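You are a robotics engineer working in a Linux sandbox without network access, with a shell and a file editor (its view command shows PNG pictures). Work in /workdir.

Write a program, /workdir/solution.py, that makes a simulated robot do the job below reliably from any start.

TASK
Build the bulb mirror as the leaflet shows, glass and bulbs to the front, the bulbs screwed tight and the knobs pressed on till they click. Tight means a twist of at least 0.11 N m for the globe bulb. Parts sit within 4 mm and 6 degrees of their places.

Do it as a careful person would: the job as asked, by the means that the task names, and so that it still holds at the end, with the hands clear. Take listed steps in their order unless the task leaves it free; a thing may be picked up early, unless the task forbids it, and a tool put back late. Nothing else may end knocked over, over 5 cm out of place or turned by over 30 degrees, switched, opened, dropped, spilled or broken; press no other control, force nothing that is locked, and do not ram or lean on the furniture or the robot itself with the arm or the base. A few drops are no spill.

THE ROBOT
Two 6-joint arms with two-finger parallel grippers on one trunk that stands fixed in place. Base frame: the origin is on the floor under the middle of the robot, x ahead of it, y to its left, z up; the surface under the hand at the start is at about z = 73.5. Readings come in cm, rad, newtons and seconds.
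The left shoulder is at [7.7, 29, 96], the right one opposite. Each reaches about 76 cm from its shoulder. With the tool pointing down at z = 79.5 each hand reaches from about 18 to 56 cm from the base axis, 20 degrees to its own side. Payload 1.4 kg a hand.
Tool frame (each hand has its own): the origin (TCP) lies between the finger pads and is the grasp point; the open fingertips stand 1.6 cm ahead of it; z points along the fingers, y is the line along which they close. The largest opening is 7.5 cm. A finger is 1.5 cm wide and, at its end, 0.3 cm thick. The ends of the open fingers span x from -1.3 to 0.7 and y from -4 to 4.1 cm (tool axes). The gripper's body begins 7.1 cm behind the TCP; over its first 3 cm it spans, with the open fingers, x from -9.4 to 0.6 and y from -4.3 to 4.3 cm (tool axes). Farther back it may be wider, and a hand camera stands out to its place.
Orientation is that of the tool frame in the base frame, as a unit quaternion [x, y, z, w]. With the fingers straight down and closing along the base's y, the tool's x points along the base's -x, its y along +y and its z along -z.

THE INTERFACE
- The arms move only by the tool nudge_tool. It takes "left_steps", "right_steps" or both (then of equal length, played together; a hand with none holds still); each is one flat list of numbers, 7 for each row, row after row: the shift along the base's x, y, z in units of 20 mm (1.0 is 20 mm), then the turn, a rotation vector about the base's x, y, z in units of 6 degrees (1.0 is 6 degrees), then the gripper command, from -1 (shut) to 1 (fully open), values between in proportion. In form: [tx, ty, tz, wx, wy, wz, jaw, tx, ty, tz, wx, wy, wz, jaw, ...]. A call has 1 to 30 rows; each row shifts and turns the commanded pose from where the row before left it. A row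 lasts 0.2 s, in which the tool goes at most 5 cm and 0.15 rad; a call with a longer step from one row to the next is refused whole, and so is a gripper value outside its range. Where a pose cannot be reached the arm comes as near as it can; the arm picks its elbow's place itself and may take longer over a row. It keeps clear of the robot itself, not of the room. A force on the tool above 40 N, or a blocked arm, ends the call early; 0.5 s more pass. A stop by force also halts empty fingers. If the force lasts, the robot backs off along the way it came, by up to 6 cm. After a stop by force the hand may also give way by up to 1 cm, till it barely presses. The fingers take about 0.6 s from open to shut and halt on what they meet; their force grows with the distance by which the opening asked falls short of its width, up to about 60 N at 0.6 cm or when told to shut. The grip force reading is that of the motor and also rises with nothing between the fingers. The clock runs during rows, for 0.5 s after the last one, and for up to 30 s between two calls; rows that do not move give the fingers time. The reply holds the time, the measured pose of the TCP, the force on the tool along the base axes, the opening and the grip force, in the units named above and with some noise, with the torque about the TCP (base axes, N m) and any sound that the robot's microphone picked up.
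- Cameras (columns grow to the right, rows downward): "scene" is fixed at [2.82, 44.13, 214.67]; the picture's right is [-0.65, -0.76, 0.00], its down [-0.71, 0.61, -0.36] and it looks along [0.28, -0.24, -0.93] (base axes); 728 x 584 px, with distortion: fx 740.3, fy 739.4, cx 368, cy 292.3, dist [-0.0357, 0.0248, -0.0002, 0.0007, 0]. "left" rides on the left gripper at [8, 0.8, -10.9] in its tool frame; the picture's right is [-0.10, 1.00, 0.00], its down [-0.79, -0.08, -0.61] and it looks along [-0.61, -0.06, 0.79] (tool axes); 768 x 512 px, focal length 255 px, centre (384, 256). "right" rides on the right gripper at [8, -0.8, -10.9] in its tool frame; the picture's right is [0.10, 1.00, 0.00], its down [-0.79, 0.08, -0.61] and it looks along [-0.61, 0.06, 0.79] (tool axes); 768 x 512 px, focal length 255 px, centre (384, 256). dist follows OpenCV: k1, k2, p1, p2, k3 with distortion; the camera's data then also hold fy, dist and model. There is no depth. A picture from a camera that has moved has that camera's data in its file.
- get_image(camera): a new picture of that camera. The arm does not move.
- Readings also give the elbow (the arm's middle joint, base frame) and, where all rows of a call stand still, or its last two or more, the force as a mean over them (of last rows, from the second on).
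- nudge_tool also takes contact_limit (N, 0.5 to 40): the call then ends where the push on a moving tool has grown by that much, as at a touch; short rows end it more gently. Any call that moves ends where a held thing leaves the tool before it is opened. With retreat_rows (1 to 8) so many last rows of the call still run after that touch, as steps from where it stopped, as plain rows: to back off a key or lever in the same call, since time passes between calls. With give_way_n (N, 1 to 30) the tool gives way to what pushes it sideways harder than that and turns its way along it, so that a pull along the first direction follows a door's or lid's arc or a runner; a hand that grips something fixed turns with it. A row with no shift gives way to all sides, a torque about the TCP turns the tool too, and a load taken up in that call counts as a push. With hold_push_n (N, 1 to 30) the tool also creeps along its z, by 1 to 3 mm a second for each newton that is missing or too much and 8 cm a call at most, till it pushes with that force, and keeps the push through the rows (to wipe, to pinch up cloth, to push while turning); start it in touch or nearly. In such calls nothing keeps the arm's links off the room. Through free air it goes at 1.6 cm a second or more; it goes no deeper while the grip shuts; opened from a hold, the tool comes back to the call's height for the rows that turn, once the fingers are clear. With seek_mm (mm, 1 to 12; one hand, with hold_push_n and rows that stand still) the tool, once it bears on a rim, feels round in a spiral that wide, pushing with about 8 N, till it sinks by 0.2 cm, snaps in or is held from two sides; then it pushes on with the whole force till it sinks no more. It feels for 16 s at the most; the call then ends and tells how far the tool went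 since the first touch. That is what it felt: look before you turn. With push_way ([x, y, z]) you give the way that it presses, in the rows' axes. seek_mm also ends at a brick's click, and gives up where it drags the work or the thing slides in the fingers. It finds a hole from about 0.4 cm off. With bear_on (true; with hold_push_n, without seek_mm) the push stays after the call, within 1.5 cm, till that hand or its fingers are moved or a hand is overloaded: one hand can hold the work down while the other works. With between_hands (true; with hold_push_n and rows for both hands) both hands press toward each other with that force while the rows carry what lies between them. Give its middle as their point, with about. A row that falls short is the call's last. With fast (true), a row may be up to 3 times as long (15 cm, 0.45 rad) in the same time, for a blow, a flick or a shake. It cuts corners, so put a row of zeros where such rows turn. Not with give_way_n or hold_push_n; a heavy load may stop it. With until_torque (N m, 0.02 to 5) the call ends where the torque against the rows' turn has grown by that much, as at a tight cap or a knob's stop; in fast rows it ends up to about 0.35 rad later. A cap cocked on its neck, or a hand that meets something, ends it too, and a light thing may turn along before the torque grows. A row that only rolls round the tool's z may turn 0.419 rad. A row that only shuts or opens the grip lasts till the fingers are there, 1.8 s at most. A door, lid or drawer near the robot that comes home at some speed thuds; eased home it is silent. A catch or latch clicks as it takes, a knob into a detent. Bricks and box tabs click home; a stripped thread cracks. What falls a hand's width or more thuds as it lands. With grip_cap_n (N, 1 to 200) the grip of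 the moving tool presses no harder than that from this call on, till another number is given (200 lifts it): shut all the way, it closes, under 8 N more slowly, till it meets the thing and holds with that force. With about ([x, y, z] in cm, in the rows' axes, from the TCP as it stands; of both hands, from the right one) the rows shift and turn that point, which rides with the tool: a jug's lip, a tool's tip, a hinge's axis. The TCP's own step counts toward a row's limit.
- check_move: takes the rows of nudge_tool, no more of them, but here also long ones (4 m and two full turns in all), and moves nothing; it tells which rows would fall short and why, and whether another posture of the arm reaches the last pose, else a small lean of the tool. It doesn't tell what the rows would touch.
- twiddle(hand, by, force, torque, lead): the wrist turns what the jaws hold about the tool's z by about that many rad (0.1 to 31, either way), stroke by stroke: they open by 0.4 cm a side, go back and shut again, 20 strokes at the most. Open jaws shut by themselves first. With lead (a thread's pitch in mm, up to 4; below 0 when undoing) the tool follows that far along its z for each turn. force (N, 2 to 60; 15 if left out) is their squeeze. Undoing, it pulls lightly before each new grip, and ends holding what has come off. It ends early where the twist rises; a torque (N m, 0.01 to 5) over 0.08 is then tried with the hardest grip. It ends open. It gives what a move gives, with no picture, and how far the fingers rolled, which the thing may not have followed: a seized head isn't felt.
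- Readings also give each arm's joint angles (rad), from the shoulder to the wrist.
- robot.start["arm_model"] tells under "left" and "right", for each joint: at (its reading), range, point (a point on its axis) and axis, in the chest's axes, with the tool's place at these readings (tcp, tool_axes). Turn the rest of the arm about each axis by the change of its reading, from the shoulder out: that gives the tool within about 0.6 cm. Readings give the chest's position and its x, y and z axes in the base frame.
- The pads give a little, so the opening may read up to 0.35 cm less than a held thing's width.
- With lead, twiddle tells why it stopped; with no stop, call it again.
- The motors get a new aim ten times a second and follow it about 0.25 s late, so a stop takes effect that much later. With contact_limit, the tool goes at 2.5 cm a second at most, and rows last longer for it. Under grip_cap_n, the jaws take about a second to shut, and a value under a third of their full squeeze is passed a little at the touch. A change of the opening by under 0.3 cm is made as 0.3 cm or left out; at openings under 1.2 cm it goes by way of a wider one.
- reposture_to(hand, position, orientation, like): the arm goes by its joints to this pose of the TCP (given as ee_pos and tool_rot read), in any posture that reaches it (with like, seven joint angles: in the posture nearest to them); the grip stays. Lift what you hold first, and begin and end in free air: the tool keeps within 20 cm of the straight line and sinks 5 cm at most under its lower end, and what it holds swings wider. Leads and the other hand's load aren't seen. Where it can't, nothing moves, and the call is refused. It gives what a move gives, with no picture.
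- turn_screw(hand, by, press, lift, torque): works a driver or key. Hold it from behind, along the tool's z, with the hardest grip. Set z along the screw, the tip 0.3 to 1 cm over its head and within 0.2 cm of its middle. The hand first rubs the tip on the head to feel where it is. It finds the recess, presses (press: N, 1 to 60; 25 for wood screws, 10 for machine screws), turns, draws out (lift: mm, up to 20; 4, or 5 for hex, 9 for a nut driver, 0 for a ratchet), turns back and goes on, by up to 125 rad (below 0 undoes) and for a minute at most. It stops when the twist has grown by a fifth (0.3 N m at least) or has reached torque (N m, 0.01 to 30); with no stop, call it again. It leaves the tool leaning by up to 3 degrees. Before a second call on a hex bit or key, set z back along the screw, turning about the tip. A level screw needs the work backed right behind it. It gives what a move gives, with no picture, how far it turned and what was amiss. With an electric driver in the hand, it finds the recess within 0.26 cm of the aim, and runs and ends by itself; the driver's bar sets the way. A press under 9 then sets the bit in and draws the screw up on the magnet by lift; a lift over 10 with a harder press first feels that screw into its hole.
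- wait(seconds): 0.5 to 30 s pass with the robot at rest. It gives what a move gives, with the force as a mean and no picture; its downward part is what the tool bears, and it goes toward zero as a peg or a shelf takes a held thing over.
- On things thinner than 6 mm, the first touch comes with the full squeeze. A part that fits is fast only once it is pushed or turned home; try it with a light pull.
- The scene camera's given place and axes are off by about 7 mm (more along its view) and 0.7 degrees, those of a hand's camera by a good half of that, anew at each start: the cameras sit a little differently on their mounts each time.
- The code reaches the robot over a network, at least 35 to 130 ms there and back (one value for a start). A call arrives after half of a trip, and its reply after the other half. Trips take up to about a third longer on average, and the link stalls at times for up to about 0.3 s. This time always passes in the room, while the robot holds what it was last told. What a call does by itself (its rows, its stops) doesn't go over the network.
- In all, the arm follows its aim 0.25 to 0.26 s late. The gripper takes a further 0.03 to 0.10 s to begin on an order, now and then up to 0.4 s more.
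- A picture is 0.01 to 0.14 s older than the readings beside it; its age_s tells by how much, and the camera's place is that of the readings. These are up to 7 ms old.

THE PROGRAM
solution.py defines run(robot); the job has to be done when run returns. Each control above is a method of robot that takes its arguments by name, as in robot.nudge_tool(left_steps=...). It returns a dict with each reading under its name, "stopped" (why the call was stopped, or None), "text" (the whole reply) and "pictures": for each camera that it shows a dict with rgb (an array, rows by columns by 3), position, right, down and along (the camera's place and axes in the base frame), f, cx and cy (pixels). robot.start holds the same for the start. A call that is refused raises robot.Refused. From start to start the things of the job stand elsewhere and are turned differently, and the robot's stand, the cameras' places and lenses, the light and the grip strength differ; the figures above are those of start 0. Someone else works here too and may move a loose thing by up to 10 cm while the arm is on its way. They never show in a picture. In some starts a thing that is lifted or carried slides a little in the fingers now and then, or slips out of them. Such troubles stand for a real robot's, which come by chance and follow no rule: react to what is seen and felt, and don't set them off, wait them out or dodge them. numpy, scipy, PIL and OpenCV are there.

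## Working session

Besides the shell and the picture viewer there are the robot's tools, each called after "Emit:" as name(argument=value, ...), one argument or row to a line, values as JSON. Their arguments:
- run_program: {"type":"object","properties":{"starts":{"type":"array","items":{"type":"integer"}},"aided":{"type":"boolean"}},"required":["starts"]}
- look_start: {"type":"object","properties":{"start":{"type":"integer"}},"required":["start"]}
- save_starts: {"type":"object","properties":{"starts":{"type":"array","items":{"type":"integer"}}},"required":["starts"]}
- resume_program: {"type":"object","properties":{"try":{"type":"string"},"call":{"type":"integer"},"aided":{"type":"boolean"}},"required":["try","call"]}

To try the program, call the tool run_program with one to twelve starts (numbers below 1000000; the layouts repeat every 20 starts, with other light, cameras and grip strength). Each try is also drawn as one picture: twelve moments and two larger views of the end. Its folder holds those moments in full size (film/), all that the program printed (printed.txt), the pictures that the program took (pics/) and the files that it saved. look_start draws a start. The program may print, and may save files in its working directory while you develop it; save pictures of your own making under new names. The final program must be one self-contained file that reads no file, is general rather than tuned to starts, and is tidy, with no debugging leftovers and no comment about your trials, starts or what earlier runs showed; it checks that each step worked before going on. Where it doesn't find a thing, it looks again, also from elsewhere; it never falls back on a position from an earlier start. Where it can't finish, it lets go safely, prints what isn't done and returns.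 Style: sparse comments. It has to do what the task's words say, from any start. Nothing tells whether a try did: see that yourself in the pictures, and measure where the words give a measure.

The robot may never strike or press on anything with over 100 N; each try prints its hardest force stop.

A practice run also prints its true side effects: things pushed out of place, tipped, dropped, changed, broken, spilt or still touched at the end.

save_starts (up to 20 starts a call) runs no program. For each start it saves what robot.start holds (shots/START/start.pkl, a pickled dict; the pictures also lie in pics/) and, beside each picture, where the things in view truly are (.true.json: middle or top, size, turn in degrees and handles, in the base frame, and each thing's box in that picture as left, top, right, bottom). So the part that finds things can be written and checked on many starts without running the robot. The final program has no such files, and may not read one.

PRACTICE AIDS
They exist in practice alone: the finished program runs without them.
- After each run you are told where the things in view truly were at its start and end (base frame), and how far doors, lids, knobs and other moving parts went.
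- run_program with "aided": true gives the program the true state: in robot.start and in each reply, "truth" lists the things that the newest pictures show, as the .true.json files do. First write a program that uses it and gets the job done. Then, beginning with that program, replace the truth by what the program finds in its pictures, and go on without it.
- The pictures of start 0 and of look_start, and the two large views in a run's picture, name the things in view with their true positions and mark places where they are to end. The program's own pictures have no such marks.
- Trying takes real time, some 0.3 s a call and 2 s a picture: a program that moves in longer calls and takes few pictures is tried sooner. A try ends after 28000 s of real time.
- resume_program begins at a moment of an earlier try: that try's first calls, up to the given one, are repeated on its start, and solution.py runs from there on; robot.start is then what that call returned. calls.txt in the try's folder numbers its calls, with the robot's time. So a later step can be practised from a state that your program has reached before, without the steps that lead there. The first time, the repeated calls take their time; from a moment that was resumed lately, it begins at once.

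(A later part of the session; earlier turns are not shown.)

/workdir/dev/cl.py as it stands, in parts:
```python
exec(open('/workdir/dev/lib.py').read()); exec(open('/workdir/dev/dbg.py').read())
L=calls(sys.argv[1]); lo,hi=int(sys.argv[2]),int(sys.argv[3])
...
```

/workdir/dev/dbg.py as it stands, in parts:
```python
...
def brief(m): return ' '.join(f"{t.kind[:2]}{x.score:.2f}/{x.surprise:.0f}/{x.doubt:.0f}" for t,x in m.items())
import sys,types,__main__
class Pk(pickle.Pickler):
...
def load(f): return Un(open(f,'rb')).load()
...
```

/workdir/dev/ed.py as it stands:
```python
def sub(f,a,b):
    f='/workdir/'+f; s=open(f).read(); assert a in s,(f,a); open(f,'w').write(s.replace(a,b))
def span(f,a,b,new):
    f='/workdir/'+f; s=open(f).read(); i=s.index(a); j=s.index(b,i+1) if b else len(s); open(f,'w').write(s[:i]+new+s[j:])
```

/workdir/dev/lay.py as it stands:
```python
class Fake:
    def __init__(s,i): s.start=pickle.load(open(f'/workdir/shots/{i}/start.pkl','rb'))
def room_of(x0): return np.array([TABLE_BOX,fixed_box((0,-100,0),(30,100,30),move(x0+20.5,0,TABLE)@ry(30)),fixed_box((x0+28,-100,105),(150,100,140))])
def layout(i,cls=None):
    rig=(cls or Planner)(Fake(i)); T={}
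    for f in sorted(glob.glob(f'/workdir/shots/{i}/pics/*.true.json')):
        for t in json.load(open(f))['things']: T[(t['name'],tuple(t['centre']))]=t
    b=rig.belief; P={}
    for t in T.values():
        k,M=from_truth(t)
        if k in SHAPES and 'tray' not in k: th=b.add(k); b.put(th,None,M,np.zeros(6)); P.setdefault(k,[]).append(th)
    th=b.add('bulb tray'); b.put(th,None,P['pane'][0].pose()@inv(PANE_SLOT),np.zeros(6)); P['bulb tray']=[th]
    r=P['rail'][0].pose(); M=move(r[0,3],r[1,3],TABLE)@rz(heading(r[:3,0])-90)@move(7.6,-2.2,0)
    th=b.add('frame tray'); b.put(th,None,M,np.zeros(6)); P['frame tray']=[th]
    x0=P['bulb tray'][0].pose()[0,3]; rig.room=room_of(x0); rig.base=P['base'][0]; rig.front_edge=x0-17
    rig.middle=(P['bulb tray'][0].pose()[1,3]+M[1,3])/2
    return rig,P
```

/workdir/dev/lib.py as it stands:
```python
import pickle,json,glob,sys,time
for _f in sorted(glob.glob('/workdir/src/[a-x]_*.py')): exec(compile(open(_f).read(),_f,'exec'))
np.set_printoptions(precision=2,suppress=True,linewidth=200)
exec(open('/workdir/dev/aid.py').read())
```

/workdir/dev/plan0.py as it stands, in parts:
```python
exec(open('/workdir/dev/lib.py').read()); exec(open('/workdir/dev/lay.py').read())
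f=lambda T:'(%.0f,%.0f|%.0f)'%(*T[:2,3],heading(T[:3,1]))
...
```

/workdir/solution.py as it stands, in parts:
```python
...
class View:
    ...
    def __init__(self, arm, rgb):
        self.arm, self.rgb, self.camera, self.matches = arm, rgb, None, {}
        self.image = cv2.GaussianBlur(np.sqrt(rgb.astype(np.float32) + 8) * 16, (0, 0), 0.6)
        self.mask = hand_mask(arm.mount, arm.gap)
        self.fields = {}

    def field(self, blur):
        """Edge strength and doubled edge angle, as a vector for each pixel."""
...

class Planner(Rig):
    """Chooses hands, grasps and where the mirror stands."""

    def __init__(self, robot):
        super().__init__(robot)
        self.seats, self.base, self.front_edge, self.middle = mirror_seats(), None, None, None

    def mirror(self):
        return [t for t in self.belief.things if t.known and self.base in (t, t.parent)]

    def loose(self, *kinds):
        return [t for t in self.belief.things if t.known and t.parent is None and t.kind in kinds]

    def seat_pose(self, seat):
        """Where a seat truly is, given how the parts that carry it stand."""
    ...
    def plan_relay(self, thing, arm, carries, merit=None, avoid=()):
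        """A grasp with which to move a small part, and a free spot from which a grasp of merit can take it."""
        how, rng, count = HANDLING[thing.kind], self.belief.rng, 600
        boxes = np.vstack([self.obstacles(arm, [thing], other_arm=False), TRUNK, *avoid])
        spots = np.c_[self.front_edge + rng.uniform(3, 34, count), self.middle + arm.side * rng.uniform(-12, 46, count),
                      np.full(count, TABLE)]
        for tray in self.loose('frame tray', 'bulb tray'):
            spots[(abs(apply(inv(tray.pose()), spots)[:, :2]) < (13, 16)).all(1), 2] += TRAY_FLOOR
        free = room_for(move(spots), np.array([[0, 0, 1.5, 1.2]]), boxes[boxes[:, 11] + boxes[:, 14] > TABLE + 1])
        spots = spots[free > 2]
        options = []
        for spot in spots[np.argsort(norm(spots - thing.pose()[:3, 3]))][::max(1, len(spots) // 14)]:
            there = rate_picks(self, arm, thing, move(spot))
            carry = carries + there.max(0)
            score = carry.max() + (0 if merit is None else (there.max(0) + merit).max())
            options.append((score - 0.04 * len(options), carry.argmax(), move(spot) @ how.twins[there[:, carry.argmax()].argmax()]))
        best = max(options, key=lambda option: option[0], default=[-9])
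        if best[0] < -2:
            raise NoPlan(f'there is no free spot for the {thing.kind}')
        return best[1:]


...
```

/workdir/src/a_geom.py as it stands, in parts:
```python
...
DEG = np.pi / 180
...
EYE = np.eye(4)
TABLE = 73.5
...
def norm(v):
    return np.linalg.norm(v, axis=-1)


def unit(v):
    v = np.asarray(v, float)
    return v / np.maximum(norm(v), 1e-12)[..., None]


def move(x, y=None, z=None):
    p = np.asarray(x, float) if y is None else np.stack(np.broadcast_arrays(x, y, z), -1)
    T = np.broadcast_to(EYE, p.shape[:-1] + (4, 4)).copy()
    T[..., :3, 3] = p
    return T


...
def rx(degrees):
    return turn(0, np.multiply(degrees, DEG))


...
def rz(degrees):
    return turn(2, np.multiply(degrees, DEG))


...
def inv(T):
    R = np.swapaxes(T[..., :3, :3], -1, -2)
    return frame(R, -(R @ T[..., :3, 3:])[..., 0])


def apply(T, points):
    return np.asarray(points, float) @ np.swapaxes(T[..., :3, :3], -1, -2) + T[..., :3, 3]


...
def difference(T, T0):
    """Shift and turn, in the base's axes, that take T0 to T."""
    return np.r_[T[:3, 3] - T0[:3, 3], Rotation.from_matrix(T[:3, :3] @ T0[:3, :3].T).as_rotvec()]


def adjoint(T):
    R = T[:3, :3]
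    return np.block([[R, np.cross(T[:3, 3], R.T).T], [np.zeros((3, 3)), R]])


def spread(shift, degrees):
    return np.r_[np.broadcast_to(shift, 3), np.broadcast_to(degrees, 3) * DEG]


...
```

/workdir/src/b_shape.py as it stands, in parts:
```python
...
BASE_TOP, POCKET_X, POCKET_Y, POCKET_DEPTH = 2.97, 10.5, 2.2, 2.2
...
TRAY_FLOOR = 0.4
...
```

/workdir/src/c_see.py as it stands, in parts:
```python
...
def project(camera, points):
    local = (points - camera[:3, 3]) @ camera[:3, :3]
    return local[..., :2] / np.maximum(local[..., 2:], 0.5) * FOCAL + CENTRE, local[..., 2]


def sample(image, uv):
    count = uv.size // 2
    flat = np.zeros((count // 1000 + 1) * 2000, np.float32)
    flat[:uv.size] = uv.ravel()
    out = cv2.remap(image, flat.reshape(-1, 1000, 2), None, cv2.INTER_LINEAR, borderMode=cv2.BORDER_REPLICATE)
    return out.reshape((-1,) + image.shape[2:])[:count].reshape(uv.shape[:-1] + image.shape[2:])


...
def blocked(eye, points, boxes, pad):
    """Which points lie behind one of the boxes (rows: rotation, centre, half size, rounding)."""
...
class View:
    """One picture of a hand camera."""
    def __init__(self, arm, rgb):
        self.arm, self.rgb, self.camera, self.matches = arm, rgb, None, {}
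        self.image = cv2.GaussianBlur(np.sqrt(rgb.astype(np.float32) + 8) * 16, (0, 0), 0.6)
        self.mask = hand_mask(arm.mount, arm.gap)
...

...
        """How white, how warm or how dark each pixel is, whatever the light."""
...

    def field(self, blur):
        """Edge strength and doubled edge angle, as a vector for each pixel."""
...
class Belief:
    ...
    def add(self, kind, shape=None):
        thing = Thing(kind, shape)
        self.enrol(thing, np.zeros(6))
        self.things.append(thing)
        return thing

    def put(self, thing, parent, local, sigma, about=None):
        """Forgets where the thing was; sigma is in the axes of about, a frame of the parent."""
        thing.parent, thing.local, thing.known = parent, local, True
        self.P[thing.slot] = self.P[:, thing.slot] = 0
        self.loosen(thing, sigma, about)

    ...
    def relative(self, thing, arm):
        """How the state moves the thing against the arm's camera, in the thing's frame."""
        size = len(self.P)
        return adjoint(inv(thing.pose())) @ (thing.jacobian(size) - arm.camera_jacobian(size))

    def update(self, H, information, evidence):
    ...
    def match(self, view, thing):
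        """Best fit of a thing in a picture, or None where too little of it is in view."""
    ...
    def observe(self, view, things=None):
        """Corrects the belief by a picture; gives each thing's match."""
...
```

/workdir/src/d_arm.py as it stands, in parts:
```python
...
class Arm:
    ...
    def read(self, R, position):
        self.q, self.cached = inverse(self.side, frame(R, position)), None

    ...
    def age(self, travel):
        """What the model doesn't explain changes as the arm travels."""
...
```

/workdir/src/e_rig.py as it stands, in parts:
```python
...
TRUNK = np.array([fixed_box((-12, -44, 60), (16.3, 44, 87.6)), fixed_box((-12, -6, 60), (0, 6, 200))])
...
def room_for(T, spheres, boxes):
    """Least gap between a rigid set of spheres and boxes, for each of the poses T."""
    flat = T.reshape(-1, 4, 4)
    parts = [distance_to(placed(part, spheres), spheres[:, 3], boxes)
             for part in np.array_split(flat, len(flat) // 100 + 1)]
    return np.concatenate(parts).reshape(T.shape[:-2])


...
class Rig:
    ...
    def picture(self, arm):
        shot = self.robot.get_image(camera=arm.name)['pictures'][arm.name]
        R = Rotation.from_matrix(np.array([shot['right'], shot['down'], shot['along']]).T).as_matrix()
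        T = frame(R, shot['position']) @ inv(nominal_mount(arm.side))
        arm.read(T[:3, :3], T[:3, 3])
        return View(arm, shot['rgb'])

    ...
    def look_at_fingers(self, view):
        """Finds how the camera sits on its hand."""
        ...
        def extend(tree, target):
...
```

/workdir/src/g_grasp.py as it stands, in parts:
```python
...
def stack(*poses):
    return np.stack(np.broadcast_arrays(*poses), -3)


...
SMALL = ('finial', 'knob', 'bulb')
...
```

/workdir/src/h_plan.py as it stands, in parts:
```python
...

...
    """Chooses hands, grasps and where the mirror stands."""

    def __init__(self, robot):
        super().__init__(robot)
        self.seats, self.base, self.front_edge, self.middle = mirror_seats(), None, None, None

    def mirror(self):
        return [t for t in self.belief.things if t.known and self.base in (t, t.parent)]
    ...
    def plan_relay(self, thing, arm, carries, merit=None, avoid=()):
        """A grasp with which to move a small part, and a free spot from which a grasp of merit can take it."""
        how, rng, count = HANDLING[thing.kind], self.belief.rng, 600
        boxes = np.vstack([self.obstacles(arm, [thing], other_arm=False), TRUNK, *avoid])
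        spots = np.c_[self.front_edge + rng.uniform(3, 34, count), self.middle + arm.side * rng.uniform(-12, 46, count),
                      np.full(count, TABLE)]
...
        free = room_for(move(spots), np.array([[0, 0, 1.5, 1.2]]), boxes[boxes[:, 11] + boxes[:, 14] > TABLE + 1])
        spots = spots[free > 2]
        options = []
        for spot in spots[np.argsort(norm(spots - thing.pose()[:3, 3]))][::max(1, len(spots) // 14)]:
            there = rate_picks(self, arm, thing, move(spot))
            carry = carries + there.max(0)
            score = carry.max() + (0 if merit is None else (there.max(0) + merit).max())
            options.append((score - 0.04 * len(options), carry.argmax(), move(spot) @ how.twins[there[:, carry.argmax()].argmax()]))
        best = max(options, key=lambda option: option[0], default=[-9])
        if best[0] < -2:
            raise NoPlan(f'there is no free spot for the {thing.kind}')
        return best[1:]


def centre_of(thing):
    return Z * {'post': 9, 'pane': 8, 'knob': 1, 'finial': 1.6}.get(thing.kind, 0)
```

View /workdir/v/b.png

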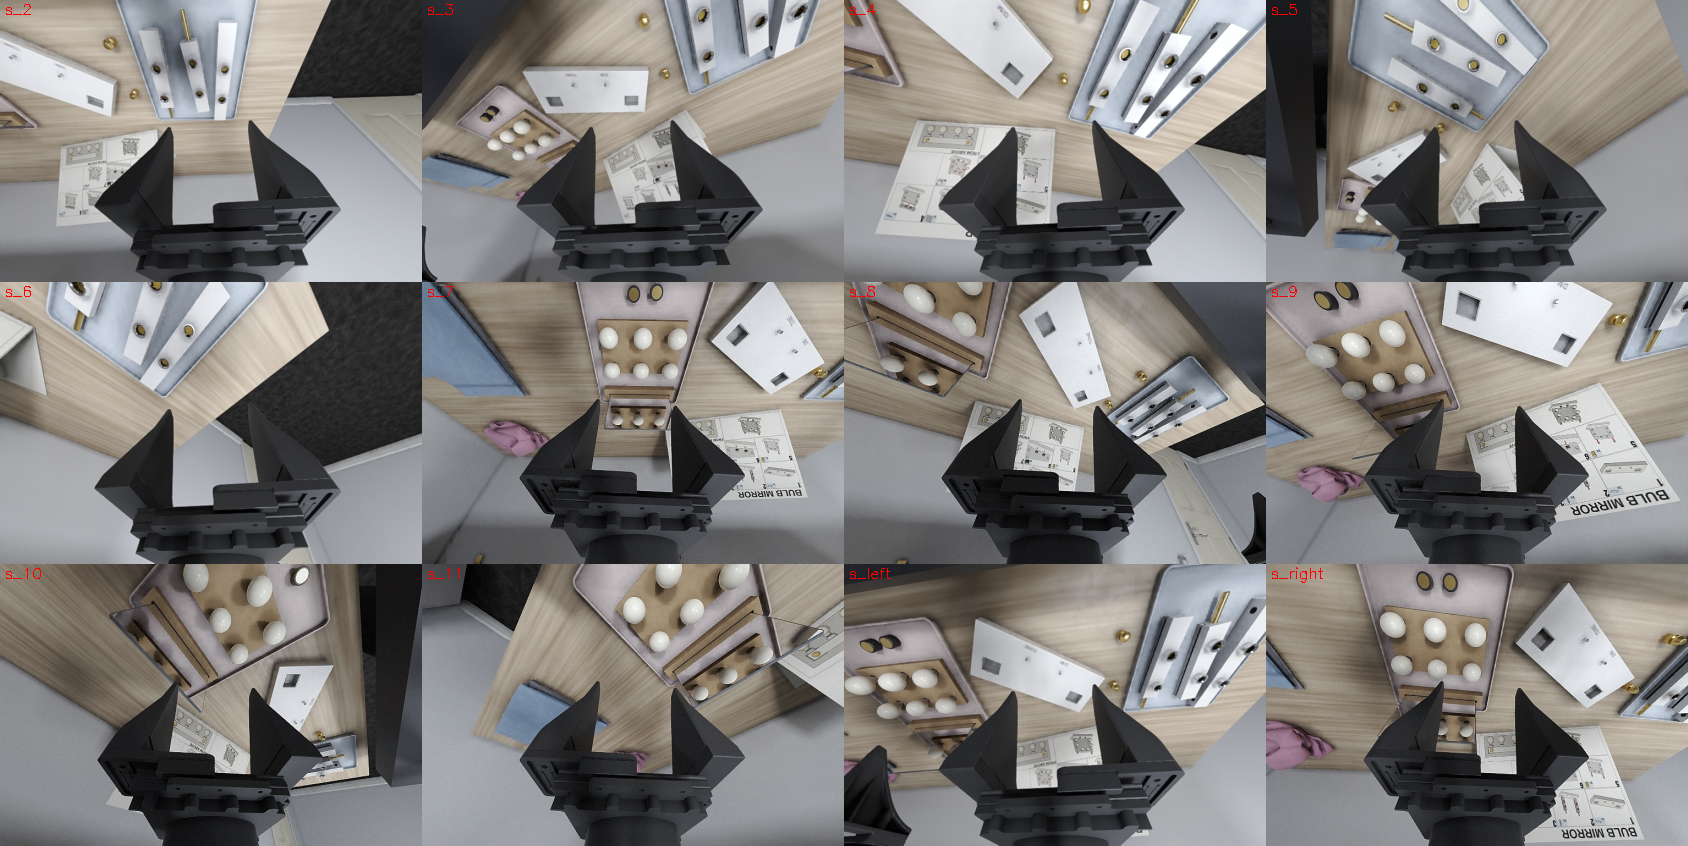

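View /workdir/v/a.png

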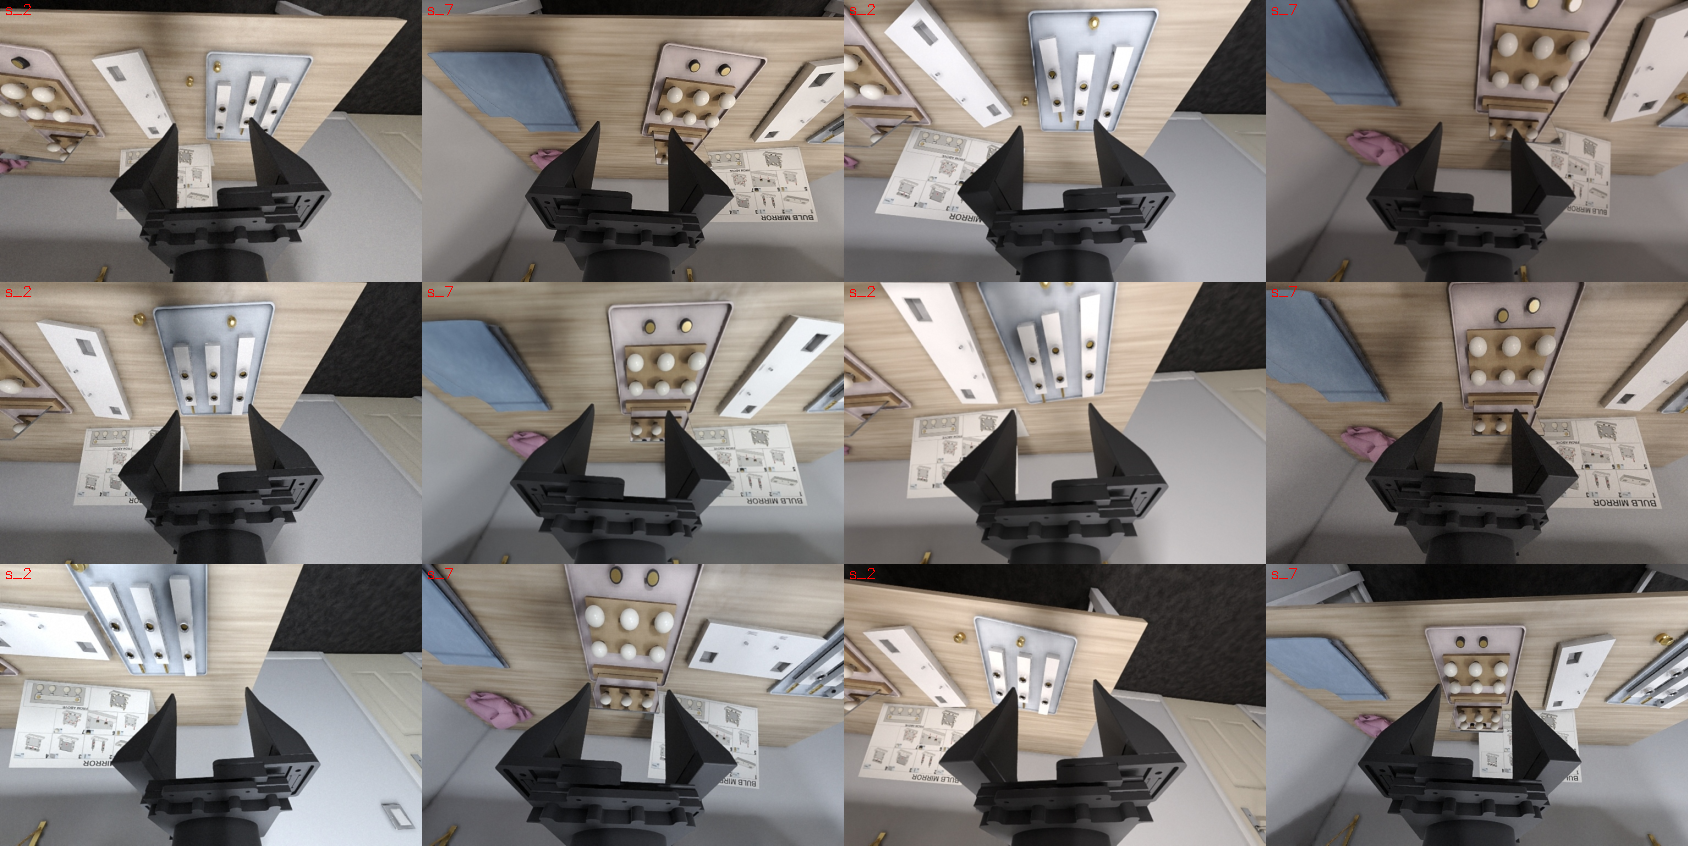

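```bash
cd /workdir; cat > src/f_find.py <<'E'


# ---------------------------------------------------------------- finding things

WHITE, WARM, DARK = range(3)
CONTRAST = (0.06, 0.08, 0.3)
CELL = 0.3


def border(tint, height, half_x, half_y, reach, centre=(0, 0)):
    """Four rows of spots inside a rectangle that have more of a tint than their partners outside."""
    sides = []
    for out, half, other in ((X, half_x, half_y), (Y, half_y, half_x), (-X, half_x, half_y), (-Y, half_y, half_x)):
        spots = centre + out[:2] * half + out[1::-1] * np.linspace(-0.7, 0.7, int(min(other + 1, 7)))[:, None] * other
        sides.append((tint, height, spots - out[:2] * reach, spots + out[:2] * reach))
    return sides


def blob(tint, height, inner, outer):
    out = rz(np.arange(0, 360, 30))[:, :2, 0]
    return [(tint, height, part * inner, part * outer) for part in np.split(out, 2)]


class Pattern:
    """How a thing looks from above, and the ways in which it can lie there."""

    def __init__(self, sides, yaws, rests, least=0.5):
        self.sides, self.yaws, self.rests, self.least = sides, np.array(yaws, float), np.array(rests), least

    def scan(self, view, low, high):
        """The best places of the pattern between two corners of the table, as rows of score, x, y and yaw."""
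        camera, margin = view.arm.camera(), int(max(norm(np.vstack(s[2:])).max() for s in self.sides) / CELL) + 2
        x, y = (np.arange(a - margin * CELL, b + margin * CELL, CELL) for a, b in zip(low, high))
        maps = {}
        for tint, height in {side[:2] for side in self.sides}:
            uv, depth = project(camera, np.stack(np.broadcast_arrays(x[:, None], y, TABLE + height), 2))
            hidden = (depth < 2) | (depth > 70) | (sample(view.mask, uv) > 0)
            maps[tint, height] = np.where(hidden, np.float32('nan'), sample(view.tint(tint), uv) / CONTRAST[tint])
        rows, columns = len(x) - 2 * margin, len(y) - 2 * margin
        best, best_yaw = np.full((rows, columns), -1, np.float32), np.zeros((rows, columns))
        for yaw in self.yaws:
            means = []
            for tint, height, *spots in self.sides:
                total, seen = 0, maps[tint, height]
                for (i, j), (k, m) in np.rint(np.stack(spots, 1) @ rz(yaw)[:2, :2].T / CELL).astype(int) + margin:
                    step = seen[i:i + rows, j:j + columns] - seen[k:k + rows, m:m + columns]
                    total = total + cv2.patchNaNs(step / (abs(step) + 1), 0.1)
                means.append(total / len(spots[0]))
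            score = 0.7 * np.mean(means, 0) + 0.3 * np.min(means, 0)
            best_yaw[score > best] = yaw
            best = np.maximum(best, score)
        best = cv2.GaussianBlur(best, (0, 0), 1)
        i, j = np.nonzero((best == cv2.dilate(best, np.ones((7, 7)))) & (best > 0.6 * self.least))
        places = np.c_[best[i, j], x[i + margin], y[j + margin], best_yaw[i, j]]
        return places[np.argsort(-places[:, 0])]


def patterns():
    ends, half_turn = rz([0, 180]), np.arange(0, 180, 3)
    rim = [(WARM, h, outer, inner) for _, h, inner, outer in border(WARM, 1.2, 13, 16, 1.1)]
    card = border(WARM, 1.85, 9.9, 6.25, 0.8, (0, -1.75)) + border(WARM, 2.6, 11.2, 1.7, 0.8, (0, 11.5))[::2]
    return {
        'bulb tray': [Pattern(rim[::2] + card, np.arange(-132, -47, 3), [EYE], 0.4)],
        'base': [Pattern(border(WHITE, BASE_TOP, 14.5, 6, 0.9), half_turn, ends)],
        'frame tray': [Pattern(rim, np.arange(-132, -47, 3), [EYE], 0.4)],
        'rail': [Pattern(border(WHITE, 3.4, 12.3, 1.8, 0.6), half_turn, [move(0, 0, 1.5) @ rx(-90)])],
        'post': [Pattern(border(WHITE, 3.4, 1.8, 9.1, 0.6), half_turn, ends @ move(0, -9.1, 1.5) @ rx(-90))],
        'knob': [Pattern(blob(DARK, 2.1, 1.1, 2.7), [0], [EYE])],
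        'finial': [Pattern(blob(WARM, 2.4, 0.5, 2.2), [0], [EYE])],
        'bulb': [Pattern(blob(WHITE, 5.0, 1.3, 3.0), [0], [move(0, 0, 4.58)])]}


PATTERNS = patterns()


class Finder(Rig):
    """Finds things of which the place isn't known."""

    def loose(self, *kinds):
        return [t for t in self.belief.things if t.known and t.parent is None and t.kind in kinds]

    def floor_at(self, points):
        """Height of the table, or of a tray's floor, under points."""
        height = np.full(np.shape(points)[:-1], TABLE)
        for tray in self.loose('frame tray', 'bulb tray'):
            height += TRAY_FLOOR * (abs(apply(inv(tray.pose()), points)[..., :2]) < (13, 16)).all(-1)
        return height

    def suppose(self, view, thing, pose, centre):
        """Takes a thing to lie where the picture suggests; its place is tied to the camera's errors."""
        belief = self.belief
        belief.put(thing, None, pose, spread((8, 8, 0.06), (0.3, 0.3, 15)), move(centre))
        sight = unit(centre - view.arm.camera()[:3, 3])
        A = np.vstack([np.c_[np.eye(3) - np.outer(sight, sight), np.zeros((3, 3))] / 0.3, np.r_[0, 0, 0, sight] / 0.035])
        A = A @ adjoint(move(-centre) @ pose)
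        belief.update(belief.relative(thing, view.arm), A.T @ A, np.zeros(6))

    def candidates(self, view, thing, low, high):
        """Rows of merit, fit, pose and centre of the ways in which a thing may lie in a picture."""
        belief, eye, options = self.belief, view.arm.camera()[:3, 3], []
        others = [t for t in belief.things if t.known and t is not thing]
        flat = thing.kind.endswith('tray')
        boxes = np.vstack([TRUNK] + [t.boxes() for t in others if not flat or t.kind.endswith('tray')])
        tall = boxes[(boxes[:, 11] + boxes[:, 14] > TABLE + 1.7) | flat]
        before = belief.P.copy(), thing.parent, thing.local, thing.known
        for pattern in PATTERNS[thing.kind]:
            tried = 0
            for score, x, y, yaw in pattern.scan(view, low, high)[:30]:
                centre = np.array([x, y, TABLE + pattern.sides[0][1]])
                poses = move(x, y, TABLE if flat else self.floor_at(centre)) @ rz(yaw) @ pattern.rests
                poses = poses[room_for(poses, thing.shape.probes, tall) > -0.7]
                if not len(poses) or blocked(eye, centre[None], tall, np.zeros(len(tall)))[0]:
                    continue
                for pose in poses:
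                    self.suppose(view, thing, pose, centre)
                    found = belief.match(view, thing)
                    belief.P = before[0].copy()
                    if found and found.good:
                        options.append((score - pattern.least + found.score, found.score, pose, centre))
                tried += 1
                if tried == 4:
                    break
        thing.parent, thing.local, thing.known = before[1:]
        return sorted(options, key=lambda option: -option[0])

    def find(self, view, thing, near=None, radius=13):
        """Searches a picture for a thing, all over the table or round a place."""
        low, high = np.array([(15, -62), (72, 76)], float)
        around, radius = (view.arm.camera()[:2, 3], 45) if near is None else (near[:2], radius)
        low, high = np.maximum(low, around - radius), np.minimum(high, around + radius)
        options = self.candidates(view, thing, low, high) if (high - low > 1).all() else []
        if not options or options[0][0] < 0.6 or options[0][1] < 0.5:
            return False
        self.suppose(view, thing, *options[0][2:])
        for _ in range(2):
            view.matches.update(self.belief.observe(view, [thing]))
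        return True
E
python - <<'E'
exec(open('/workdir/dev/ed.py').read())
sub('src/c_see.py',"""        self.fields = {}

""","""        self.fields, self.tints = {}, None

    def tint(self, index):
        \"\"\"How white, how warm or how dark each pixel is, whatever the light.\"\"\"
        if self.tints is None:
            r, g, b = cv2.split(np.log(cv2.GaussianBlur(self.rgb.astype(np.float32), (0, 0), 0.9) + 12))
            self.tints = np.min([r, g, b], 0), (r + g) / 2 - b, cv2.dilate(-np.max([r, g, b], 0), np.ones((3, 3)))
        return self.tints[index]

""")
sub('src/h_plan.py',"class Planner(Rig):","class Planner(Finder):")
sub('src/h_plan.py',"""    def loose(self, *kinds):
        return [t for t in self.belief.things if t.known and t.parent is None and t.kind in kinds]

""","")
sub('src/h_plan.py',"""        for tray in self.loose('frame tray', 'bulb tray'):
            spots[(abs(apply(inv(tray.pose()), spots)[:, :2]) < (13, 16)).all(1), 2] += TRAY_FLOOR
""","""        spots[:, 2] = self.floor_at(spots)
""")
E
cat > dev/det0.py <<'E'
exec(open('/workdir/dev/lib.py').read()); exec(open('/workdir/dev/lay.py').read())
def replay(run,cls=Finder):
    i,rec=pickle.load(open(f'/workdir/runs/{run}/rec.pkl','rb')); s=cls(Fake(i)); _,P=layout(i)
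    def view(k):
        n,q,way,gap,f=rec[k]; a=s.left if n=='left' else s.right; tr=abs(q-a.q).max(); a.q,a.way,a.gap,a.cached=q,way,gap,None; a.age(tr)
        return View(a,cv2.imread(f'/workdir/runs/{run}/{f}')[:,:,::-1].copy())
    return s,P,view
def err(P,kind,pose):
    best=None
    for t in P[kind]:
        c=np.r_[centre_of(t),1]; d=norm((t.pose()@c-pose@c)[:3]); a=norm(difference(pose,t.pose())[3:])/DEG
        if kind in SMALL: a=0
        if kind in('rail','frame tray'): a=min(a,180-a)
        if best is None or d<best[0]: best=d,a
    return best
if __name__=='__main__':
  for run in sys.argv[2:]:
    run='020_start'+run; s,P,view=replay(run); b=s.belief
    T=[b.add(k) for k in('bulb tray','base','frame tray','rail','post','post','knob','knob','finial','finial')]
    for k in map(int,sys.argv[1].split(',')):
        t0=time.time(); v=view(k); s.look_at_fingers(v); v.matches=b.observe(v); out=[]; fail=set()
        for t in T:
            if t.known or t.kind in fail: continue
            c=s.candidates; L=[]
            def spy(*a): L.extend(c(*a)); return L
            s.candidates=spy; ok=s.find(v,t); del s.candidates
            if not ok: fail.add(t.kind)
            if L: out.append(('+' if ok else '-')+t.kind+' '+' '.join('%.2f/%.2f%s'%(o[0],o[1],'' if err(P,t.kind,o[2])[0]<5 and err(P,t.kind,o[2])[1]<15 else 'X') for o in L[:3]))
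        print(run[-2:],k,'%.0fs'%(time.time()-t0),'; '.join(out))
    print('   ',' '.join('%s:%s'%(t.kind[:4],'%.1f/%.0f'%err(P,t.kind,t.pose()) if t.known else '??') for t in T))
E
python dev/det0.py 2,7,3,8 20 21 22 23 24 > /tmp/o1 & python dev/det0.py 2,7,3,8 25 26 27 28 29 > /tmp/o2; wait; cat /tmp/o1 /tmp/o2
```

```text
20 2 1s +base 0.93/0.88X 0.64/0.59X 0.47/0.43X; +frame tray 1.05/0.87X 0.57/0.65X 0.47/0.61X; +post 0.81/0.79X 0.78/0.71X 0.53/0.50X; +post 0.77/0.72X 0.53/0.51X 0.51/0.46X; -knob 0.47/0.59X 0.38/0.49X 0.37/0.47X; +finial 1.08/0.78X 0.82/0.55X; +finial 0.94/0.67X 0.58/0.55X
20 7 1s +bulb tray 0.85/0.72X; +rail 0.81/0.56X; +knob 0.99/0.98X 0.97/0.98X 0.96/0.96X; +knob 0.99/0.98X 0.97/0.98X 0.96/0.97X
20 3 0s 
20 8 0s 
    bulb:11.4/5 base:12.5/152 fram:13.5/2 rail:67.4/88 post:12.2/2 post:10.8/2 knob:11.6/0 knob:11.6/0 fini:12.6/0 fini:14.9/0
21 2 1s +base 1.21/0.90X 0.89/0.57X; +frame tray 1.04/0.90 0.49/0.57; -rail 0.49/0.49X; +post 0.88/0.78 0.82/0.73X 0.55/0.45X; +post 0.81/0.73X 0.55/0.45X 0.50/0.42X; -knob 0.54/0.66X 0.51/0.65X 0.33/0.42X; +finial 0.92/0.69X 0.90/0.73X 0.90/0.65; +finial 0.88/0.63 0.84/0.67X 0.59/0.45X
21 7 0s +bulb tray 0.71/0.61X 0.36/0.51X; -rail 0.48/0.46X 0.45/0.40X; -knob 0.63/0.48X 0.44/0.42X
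21 3 0s -rail 0.53/0.40X; +knob 1.02/0.85 0.98/0.84X 0.43/0.44X; +knob 1.02/0.85 0.98/0.84X 0.43/0.44X
21 8 0s 
    bulb:6.9/3 base:4.7/152 fram:4.2/6 rail:?? post:4.4/6 post:5.6/2 knob:4.7/0 knob:4.7/0 fini:18.1/0 fini:2.7/0
22 2 2s -bulb tray 0.29/0.44X; +base 1.23/0.88X 0.92/0.57; +frame tray 1.10/0.87 0.43/0.52X; +rail 0.86/0.78 0.66/0.60X 0.57/0.54X; +post 0.91/0.81 0.75/0.72 0.59/0.49X; +post 0.76/0.72 0.59/0.49X 0.46/0.43X; -knob 0.41/0.49X; +finial 1.07/0.79 0.95/0.67X 0.57/0.42X; +finial 0.93/0.65X 0.58/0.43X
22 7 0s +bulb tray 0.79/0.65; +knob 1.03/0.93 0.62/0.55X 0.45/0.43X; +knob 1.03/0.93 0.63/0.56X 0.45/0.43X
22 3 0s 
22 8 0s 
    bulb:1.4/0 base:0.5/162 fram:2.7/0 rail:2.9/0 post:3.0/0 post:3.0/0 knob:2.5/0 knob:2.5/0 fini:3.0/0 fini:14.9/0
23 2 2s +base 0.79/0.86 0.55/0.62X; +frame tray 0.85/0.83 0.34/0.50X 0.28/0.43X; +rail 0.90/0.75 0.48/0.50X 0.45/0.47X; +post 0.91/0.71 0.70/0.66 0.66/0.46X; +post 0.71/0.66 0.67/0.47X; -knob 0.53/0.65X 0.51/0.57X 0.44/0.48X; +finial 0.88/0.61 0.84/0.62; +finial 0.86/0.63 0.49/0.42X
23 7 0s +bulb tray 0.79/0.68 0.48/0.59X 0.39/0.53X; +knob 0.75/0.66X 0.74/0.62X 0.65/0.61X; +knob 0.80/0.71X 0.74/0.62X 0.64/0.61X
23 3 0s 
23 8 0s 
    bulb:0.8/1 base:0.2/2 fram:0.6/1 rail:0.9/1 post:0.8/2 post:0.5/2 knob:41.7/0 knob:41.7/0 fini:1.2/0 fini:2.0/0
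24 2 1s +base 0.88/0.88X 0.85/0.84X 0.50/0.49X; +frame tray 0.83/0.82 0.55/0.67X 0.41/0.52X; +rail 0.80/0.67 0.55/0.52X; +post 0.84/0.69 0.81/0.69 0.56/0.41X; +post 0.81/0.69 0.56/0.41X 0.55/0.44X; -knob 0.37/0.42X; -finial 0.55/0.51X
24 7 0s +bulb tray 0.75/0.65 0.35/0.50X; +knob 0.60/0.55X 0.59/0.54X 0.55/0.59X; +knob 0.61/0.56X 0.58/0.54X 0.53/0.57X; +finial 0.86/0.58X 0.77/0.60X; +finial 0.77/0.61X
24 3 0s 
24 8 0s 
    bulb:4.7/2 base:11.9/176 fram:4.0/3 rail:4.7/3 post:3.7/0 post:4.3/3 knob:28.6/0 knob:28.6/0 fini:51.0/0 fini:45.0/0
25 2 1s +base 0.82/0.87 0.54/0.60X; +frame tray 0.83/0.83 0.63/0.72 0.51/0.66; +rail 0.88/0.70 0.37/0.41; +post 0.83/0.71 0.78/0.73 0.63/0.50X; +post 0.78/0.73 0.65/0.52X 0.50/0.45X; -knob 0.38/0.44X 0.34/0.43X; -finial 0.40/0.44X
25 7 1s +bulb tray 0.71/0.60 0.37/0.51X 0.34/0.49; -knob 0.60/0.52X 0.52/0.49X 0.52/0.48X; +finial 0.73/0.53X 0.67/0.54X 0.63/0.58X; +finial 0.70/0.57X 0.63/0.57X
25 3 0s -knob 0.34/0.43X
25 8 0s +knob 0.73/0.64X 0.73/0.58X 0.71/0.61X; -knob 0.65/0.49X 0.61/0.51X 0.60/0.51X
    bulb:0.8/0 base:0.9/0 fram:1.0/0 rail:1.0/0 post:1.1/0 post:1.1/0 knob:54.5/0 knob:?? fini:47.3/0 fini:54.6/0
26 2 1s +base 1.12/0.81X 0.85/0.54X; +frame tray 0.91/0.80X 0.49/0.53X 0.41/0.54X; +rail 0.89/0.80X; +knob 0.65/0.70X; +knob 0.65/0.70X; +finial 1.04/0.73X 0.80/0.61X; +finial 0.83/0.64X
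26 7 0s +bulb tray 0.61/0.56X 0.33/0.47X; -post 0.59/0.53X
26 3 1s +post 0.85/0.75X 0.60/0.50X; +post 0.61/0.51X
26 8 0s 
    bulb:16.4/3 base:14.5/36 fram:13.3/4 rail:14.0/4 post:10.0/1 post:10.2/179 knob:60.8/0 knob:60.8/0 fini:13.9/0 fini:16.1/0
27 2 1s -base 0.53/0.46X 0.48/0.41X; +frame tray 0.93/0.81X 0.49/0.62X 0.43/0.59X; +post 0.78/0.68 0.70/0.66X 0.57/0.47X; +post 0.73/0.66X 0.58/0.48X 0.51/0.45X; -knob 0.59/0.49X 0.47/0.41X 0.40/0.46X; +finial 1.05/0.76; -finial 0.42/0.47X
27 7 1s -bulb tray 0.58/0.57; -base 0.42/0.41X 0.41/0.41X; -rail 0.55/0.41X; +knob 0.80/0.70X 0.63/0.43X 0.58/0.47X; +knob 0.83/0.74X 0.69/0.58X 0.61/0.43X; +finial 0.96/0.68X 0.93/0.68X 0.66/0.55X
27 3 1s -bulb tray 0.57/0.63X; +base 1.00/0.86X 0.74/0.60X
27 8 0s +bulb tray 0.60/0.61X 0.37/0.52X 0.35/0.50X; -rail 0.55/0.48X
    bulb:6.5/8 base:11.9/83 fram:8.7/4 rail:?? post:1.0/4 post:8.6/4 knob:7.0/0 knob:7.1/0 fini:4.4/0 fini:55.9/0
28 2 1s +base 1.20/0.84X 0.87/0.51X; +frame tray 0.95/0.78X; +rail 0.81/0.68X 0.59/0.53X; +post 0.77/0.67X 0.55/0.45X; -knob 0.58/0.60X; +finial 0.95/0.70X 0.85/0.60X; +finial 0.87/0.62X
28 7 1s -bulb tray 0.60/0.61X; +knob 0.82/0.73X; +knob 0.79/0.70X 0.48/0.42X
28 3 0s +post 0.85/0.73X 0.61/0.48X
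28 8 0s +bulb tray 0.69/0.54X
    bulb:9.3/0 base:8.9/124 fram:8.1/2 rail:7.9/2 post:8.3/2 post:11.6/12 knob:9.5/0 knob:9.5/0 fini:11.3/0 fini:7.8/0
29 2 2s -bulb tray 0.30/0.46X; +base 1.20/0.85X 0.89/0.54X 0.49/0.44X; +frame tray 1.04/0.82X 0.44/0.57X 0.38/0.47X; +post 0.83/0.70X 0.74/0.64X 0.61/0.47X; +post 0.75/0.65X 0.60/0.48X 0.52/0.43X; +knob 0.75/0.77X 0.37/0.43X; +knob 0.73/0.75X 0.37/0.44X; +finial 1.04/0.76X 1.00/0.69X; +finial 1.02/0.71X
29 7 0s +bulb tray 0.83/0.68X; +rail 0.74/0.55X
29 3 0s 
29 8 0s 
    bulb:10.5/3 base:11.8/99 fram:8.3/8 rail:72.6/90 post:8.5/8 post:12.3/8 knob:71.9/0 knob:71.8/0 fini:10.6/0 fini:11.0/0
```

```bash
cd /workdir; python - <<'E'
exec(open('/workdir/dev/ed.py').read())
sub('dev/det0.py',"s=cls(Fake(i))","i=int(run.split('start')[1])%20; s=cls(Fake(i))")
sub('src/f_find.py',"""        boxes = np.vstack([TRUNK] + [t.boxes() for t in others if not flat or t.kind.endswith('tray')])
        tall = boxes[(boxes[:, 11] + boxes[:, 14] > TABLE + 1.7) | flat]
""","""        tall = np.vstack([TRUNK] + [t.boxes()[5:] if t.kind.endswith('tray') else t.boxes() for t in others if not flat])
""")
E
python dev/det0.py 2,7,3,8 20 21 22 23 24 > /tmp/o1 & python dev/det0.py 2,7,3,8 25 26 27 28 29 > /tmp/o2; wait; cat /tmp/o1 /tmp/o2 | grep -v "0s $"
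```

```text
20 2 2s +base 0.93/0.88 0.64/0.59X 0.47/0.43X; +frame tray 1.05/0.87 0.57/0.65X 0.47/0.61X; +post 0.81/0.79 0.78/0.71 0.53/0.50X; +post 0.77/0.72 0.53/0.51X 0.51/0.46X; -knob 0.47/0.59X 0.38/0.49X 0.37/0.47X; +finial 1.08/0.78 0.82/0.55; +finial 0.94/0.67 0.58/0.55X
20 7 1s +bulb tray 0.85/0.72; +rail 0.81/0.56X; +knob 0.99/0.98 0.97/0.98 0.96/0.96; +knob 0.97/0.98 0.96/0.97 0.78/0.77X
    bulb:0.4/1 base:0.4/1 fram:0.6/0 rail:74.6/86 post:0.4/1 post:0.5/1 knob:0.4/0 knob:0.5/0 fini:0.5/0 fini:1.4/0
21 2 2s +base 1.21/0.90 0.89/0.57X; +frame tray 1.04/0.90 0.49/0.57; -rail 0.49/0.49X; +post 0.88/0.78 0.82/0.73 0.55/0.45X; +post 0.81/0.73 0.55/0.45X 0.50/0.42X; -knob 0.54/0.66X 0.51/0.65X 0.33/0.42X; +finial 0.92/0.69 0.90/0.73X 0.90/0.65; +finial 0.88/0.63 0.84/0.67X 0.59/0.45X
21 7 0s +bulb tray 0.71/0.61 0.36/0.51X; -rail 0.48/0.46X 0.45/0.40X; -knob 0.63/0.48X 0.44/0.42X
21 3 0s -rail 0.53/0.40X; +knob 1.02/0.85 0.98/0.84 0.43/0.44X; +knob 1.02/0.85 0.98/0.84 0.43/0.44X
    bulb:3.2/0 base:3.1/0 fram:2.9/0 rail:?? post:3.0/0 post:3.1/0 knob:3.1/0 knob:3.1/0 fini:4.3/0 fini:3.1/0
22 2 2s -bulb tray 0.29/0.44X; +base 1.23/0.88 0.92/0.57X; +frame tray 1.10/0.87 0.43/0.52; +rail 0.86/0.78 0.66/0.60X 0.57/0.54X; +post 0.91/0.81 0.75/0.72 0.59/0.49X; +post 0.76/0.72 0.59/0.49X 0.46/0.43X; -knob 0.41/0.49X; +finial 1.07/0.79 0.95/0.67 0.57/0.42X; +finial 0.93/0.65 0.58/0.43X
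22 7 0s +bulb tray 0.79/0.65; +knob 1.03/0.93 0.62/0.55X 0.45/0.43X; +knob 0.63/0.56X 0.45/0.42X
    bulb:1.4/0 base:1.2/0 fram:0.7/0 rail:0.8/0 post:0.9/0 post:1.0/0 knob:1.4/0 knob:32.0/0 fini:0.8/0 fini:1.3/0
23 2 2s +base 0.79/0.86 0.55/0.62X; +frame tray 0.85/0.83 0.34/0.50X 0.28/0.43X; +rail 0.90/0.75 0.48/0.50X 0.45/0.47X; +post 0.91/0.71 0.70/0.66 0.66/0.46X; +post 0.71/0.66 0.67/0.47X; -knob 0.53/0.65X 0.51/0.57X 0.44/0.48X; +finial 0.88/0.61 0.84/0.62; +finial 0.86/0.63 0.49/0.42X
23 7 1s +bulb tray 0.79/0.68 0.48/0.59X 0.39/0.53X; +knob 0.75/0.66X 0.74/0.62X 0.65/0.61X; +knob 0.74/0.62X 0.64/0.61X 0.63/0.58X
    bulb:0.7/1 base:0.2/1 fram:0.5/1 rail:0.9/1 post:0.8/2 post:0.5/2 knob:41.7/0 knob:41.8/0 fini:1.2/0 fini:2.0/0
24 2 1s +base 0.88/0.88 0.85/0.84 0.50/0.49X; +frame tray 0.83/0.82 0.55/0.67 0.41/0.52X; +rail 0.80/0.67 0.55/0.52X; +post 0.84/0.69 0.81/0.69 0.56/0.41X; +post 0.81/0.69 0.56/0.41X 0.55/0.44X; -knob 0.37/0.42X; -finial 0.55/0.51X
24 7 1s +bulb tray 0.75/0.65 0.35/0.50; +knob 0.60/0.55X 0.59/0.54X 0.55/0.59X; -knob 0.58/0.54X 0.54/0.57X 0.51/0.55X; +finial 0.86/0.58X 0.78/0.61X; +finial 0.78/0.62X
24 3 0s -knob 0.27/0.41X
24 8 0s +knob 0.69/0.62X 0.66/0.47X 0.65/0.57X
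    bulb:0.2/0 base:0.2/0 fram:0.3/0 rail:0.3/0 post:0.3/0 post:0.2/0 knob:31.6/0 knob:38.4/0 fini:66.8/0 fini:60.8/0
25 2 1s +base 0.82/0.87 0.54/0.60X; +frame tray 0.83/0.83 0.63/0.72 0.51/0.66; +rail 0.88/0.70 0.37/0.41; +post 0.83/0.71 0.78/0.73 0.63/0.50X; +post 0.78/0.73 0.65/0.52X 0.50/0.45X; -knob 0.38/0.44X 0.34/0.43X; -finial 0.40/0.44X
25 7 1s +bulb tray 0.71/0.60 0.37/0.51X 0.34/0.49; -knob 0.60/0.52X 0.52/0.49X 0.52/0.48X; +finial 0.73/0.53X 0.67/0.54X 0.63/0.58X; +finial 0.70/0.57X 0.63/0.57X
25 3 0s -knob 0.34/0.43X
25 8 0s +knob 0.73/0.64X 0.73/0.58X 0.71/0.61X; -knob 0.65/0.49X 0.63/0.63X 0.61/0.51X
    bulb:0.8/0 base:0.9/0 fram:1.0/0 rail:1.0/0 post:1.1/0 post:1.1/0 knob:54.5/0 knob:?? fini:47.3/0 fini:54.6/0
26 2 1s +base 1.12/0.81X 0.85/0.54X; +frame tray 0.91/0.80 0.49/0.53X 0.41/0.54; +rail 0.89/0.80; +knob 0.65/0.70X; -knob 0.51/0.59X; +finial 1.03/0.72 0.81/0.62; +finial 0.81/0.62
26 7 1s +bulb tray 0.64/0.59 0.33/0.47X; +post 0.61/0.54X; +knob 1.08/0.92 1.05/0.94 0.45/0.42X
26 3 0s +post 0.84/0.74 0.62/0.52X
    bulb:1.2/2 base:2.2/1 fram:2.0/0 rail:2.0/0 post:60.1/81 post:2.1/0 knob:61.4/0 knob:1.5/0 fini:2.0/0 fini:2.8/0
27 2 1s -base 0.53/0.46X 0.48/0.41X; +frame tray 0.93/0.81 0.49/0.62X 0.43/0.59X; +post 0.78/0.68 0.70/0.66 0.57/0.47X; +post 0.73/0.66 0.58/0.48X 0.51/0.45X; -knob 0.59/0.49X 0.47/0.41X 0.40/0.46X; +finial 1.05/0.76; -finial 0.42/0.47X
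27 7 1s -bulb tray 0.58/0.57; -base 0.42/0.41X 0.41/0.41X; -rail 0.55/0.41X; +knob 0.80/0.70X 0.63/0.43X 0.58/0.47X; +knob 0.69/0.58X 0.61/0.43X 0.57/0.49X; +finial 0.96/0.67X 0.95/0.69X 0.67/0.57X
27 3 1s -bulb tray 0.57/0.63; +base 1.00/0.86 0.74/0.60X
27 8 1s +bulb tray 0.60/0.61 0.37/0.51X 0.35/0.50; -rail 0.56/0.49X
    bulb:2.5/2 base:2.8/3 fram:2.9/2 rail:?? post:3.0/2 post:2.9/2 knob:5.5/0 knob:13.1/0 fini:2.4/0 fini:54.2/0
28 2 1s +base 1.20/0.84 0.87/0.51X; +frame tray 0.95/0.78; +rail 0.81/0.68 0.59/0.53X; +post 0.77/0.67 0.55/0.45X; -knob 0.58/0.60X; +finial 0.95/0.70 0.85/0.60; +finial 0.87/0.62
28 7 1s -bulb tray 0.60/0.61; +knob 0.82/0.73; -knob 0.48/0.42X
28 3 1s +post 0.85/0.73 0.61/0.48X; +knob 0.89/0.68 0.60/0.58X 0.32/0.41X
28 8 0s +bulb tray 0.69/0.54 0.27/0.41X
    bulb:2.0/0 base:1.4/1 fram:1.5/1 rail:1.3/0 post:1.2/0 post:1.3/0 knob:1.2/0 knob:2.0/0 fini:1.3/0 fini:1.3/0
29 2 2s -bulb tray 0.30/0.46X; +base 1.20/0.85 0.89/0.54X 0.49/0.44X; +frame tray 1.04/0.82 0.44/0.57X 0.38/0.47; +post 0.83/0.70 0.74/0.64 0.61/0.47X; +post 0.75/0.65 0.60/0.48X 0.52/0.43X; +knob 0.75/0.77X 0.37/0.43X; -knob 0.38/0.45X; +finial 1.04/0.75 1.00/0.69; +finial 1.00/0.68 0.38/0.42X
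29 7 0s +bulb tray 0.83/0.68; +rail 0.74/0.55X; +knob 0.96/0.94
    bulb:0.3/1 base:0.3/0 fram:0.2/0 rail:71.7/82 post:0.4/0 post:0.4/0 knob:69.1/0 knob:0.4/0 fini:0.5/0 fini:0.2/0
```

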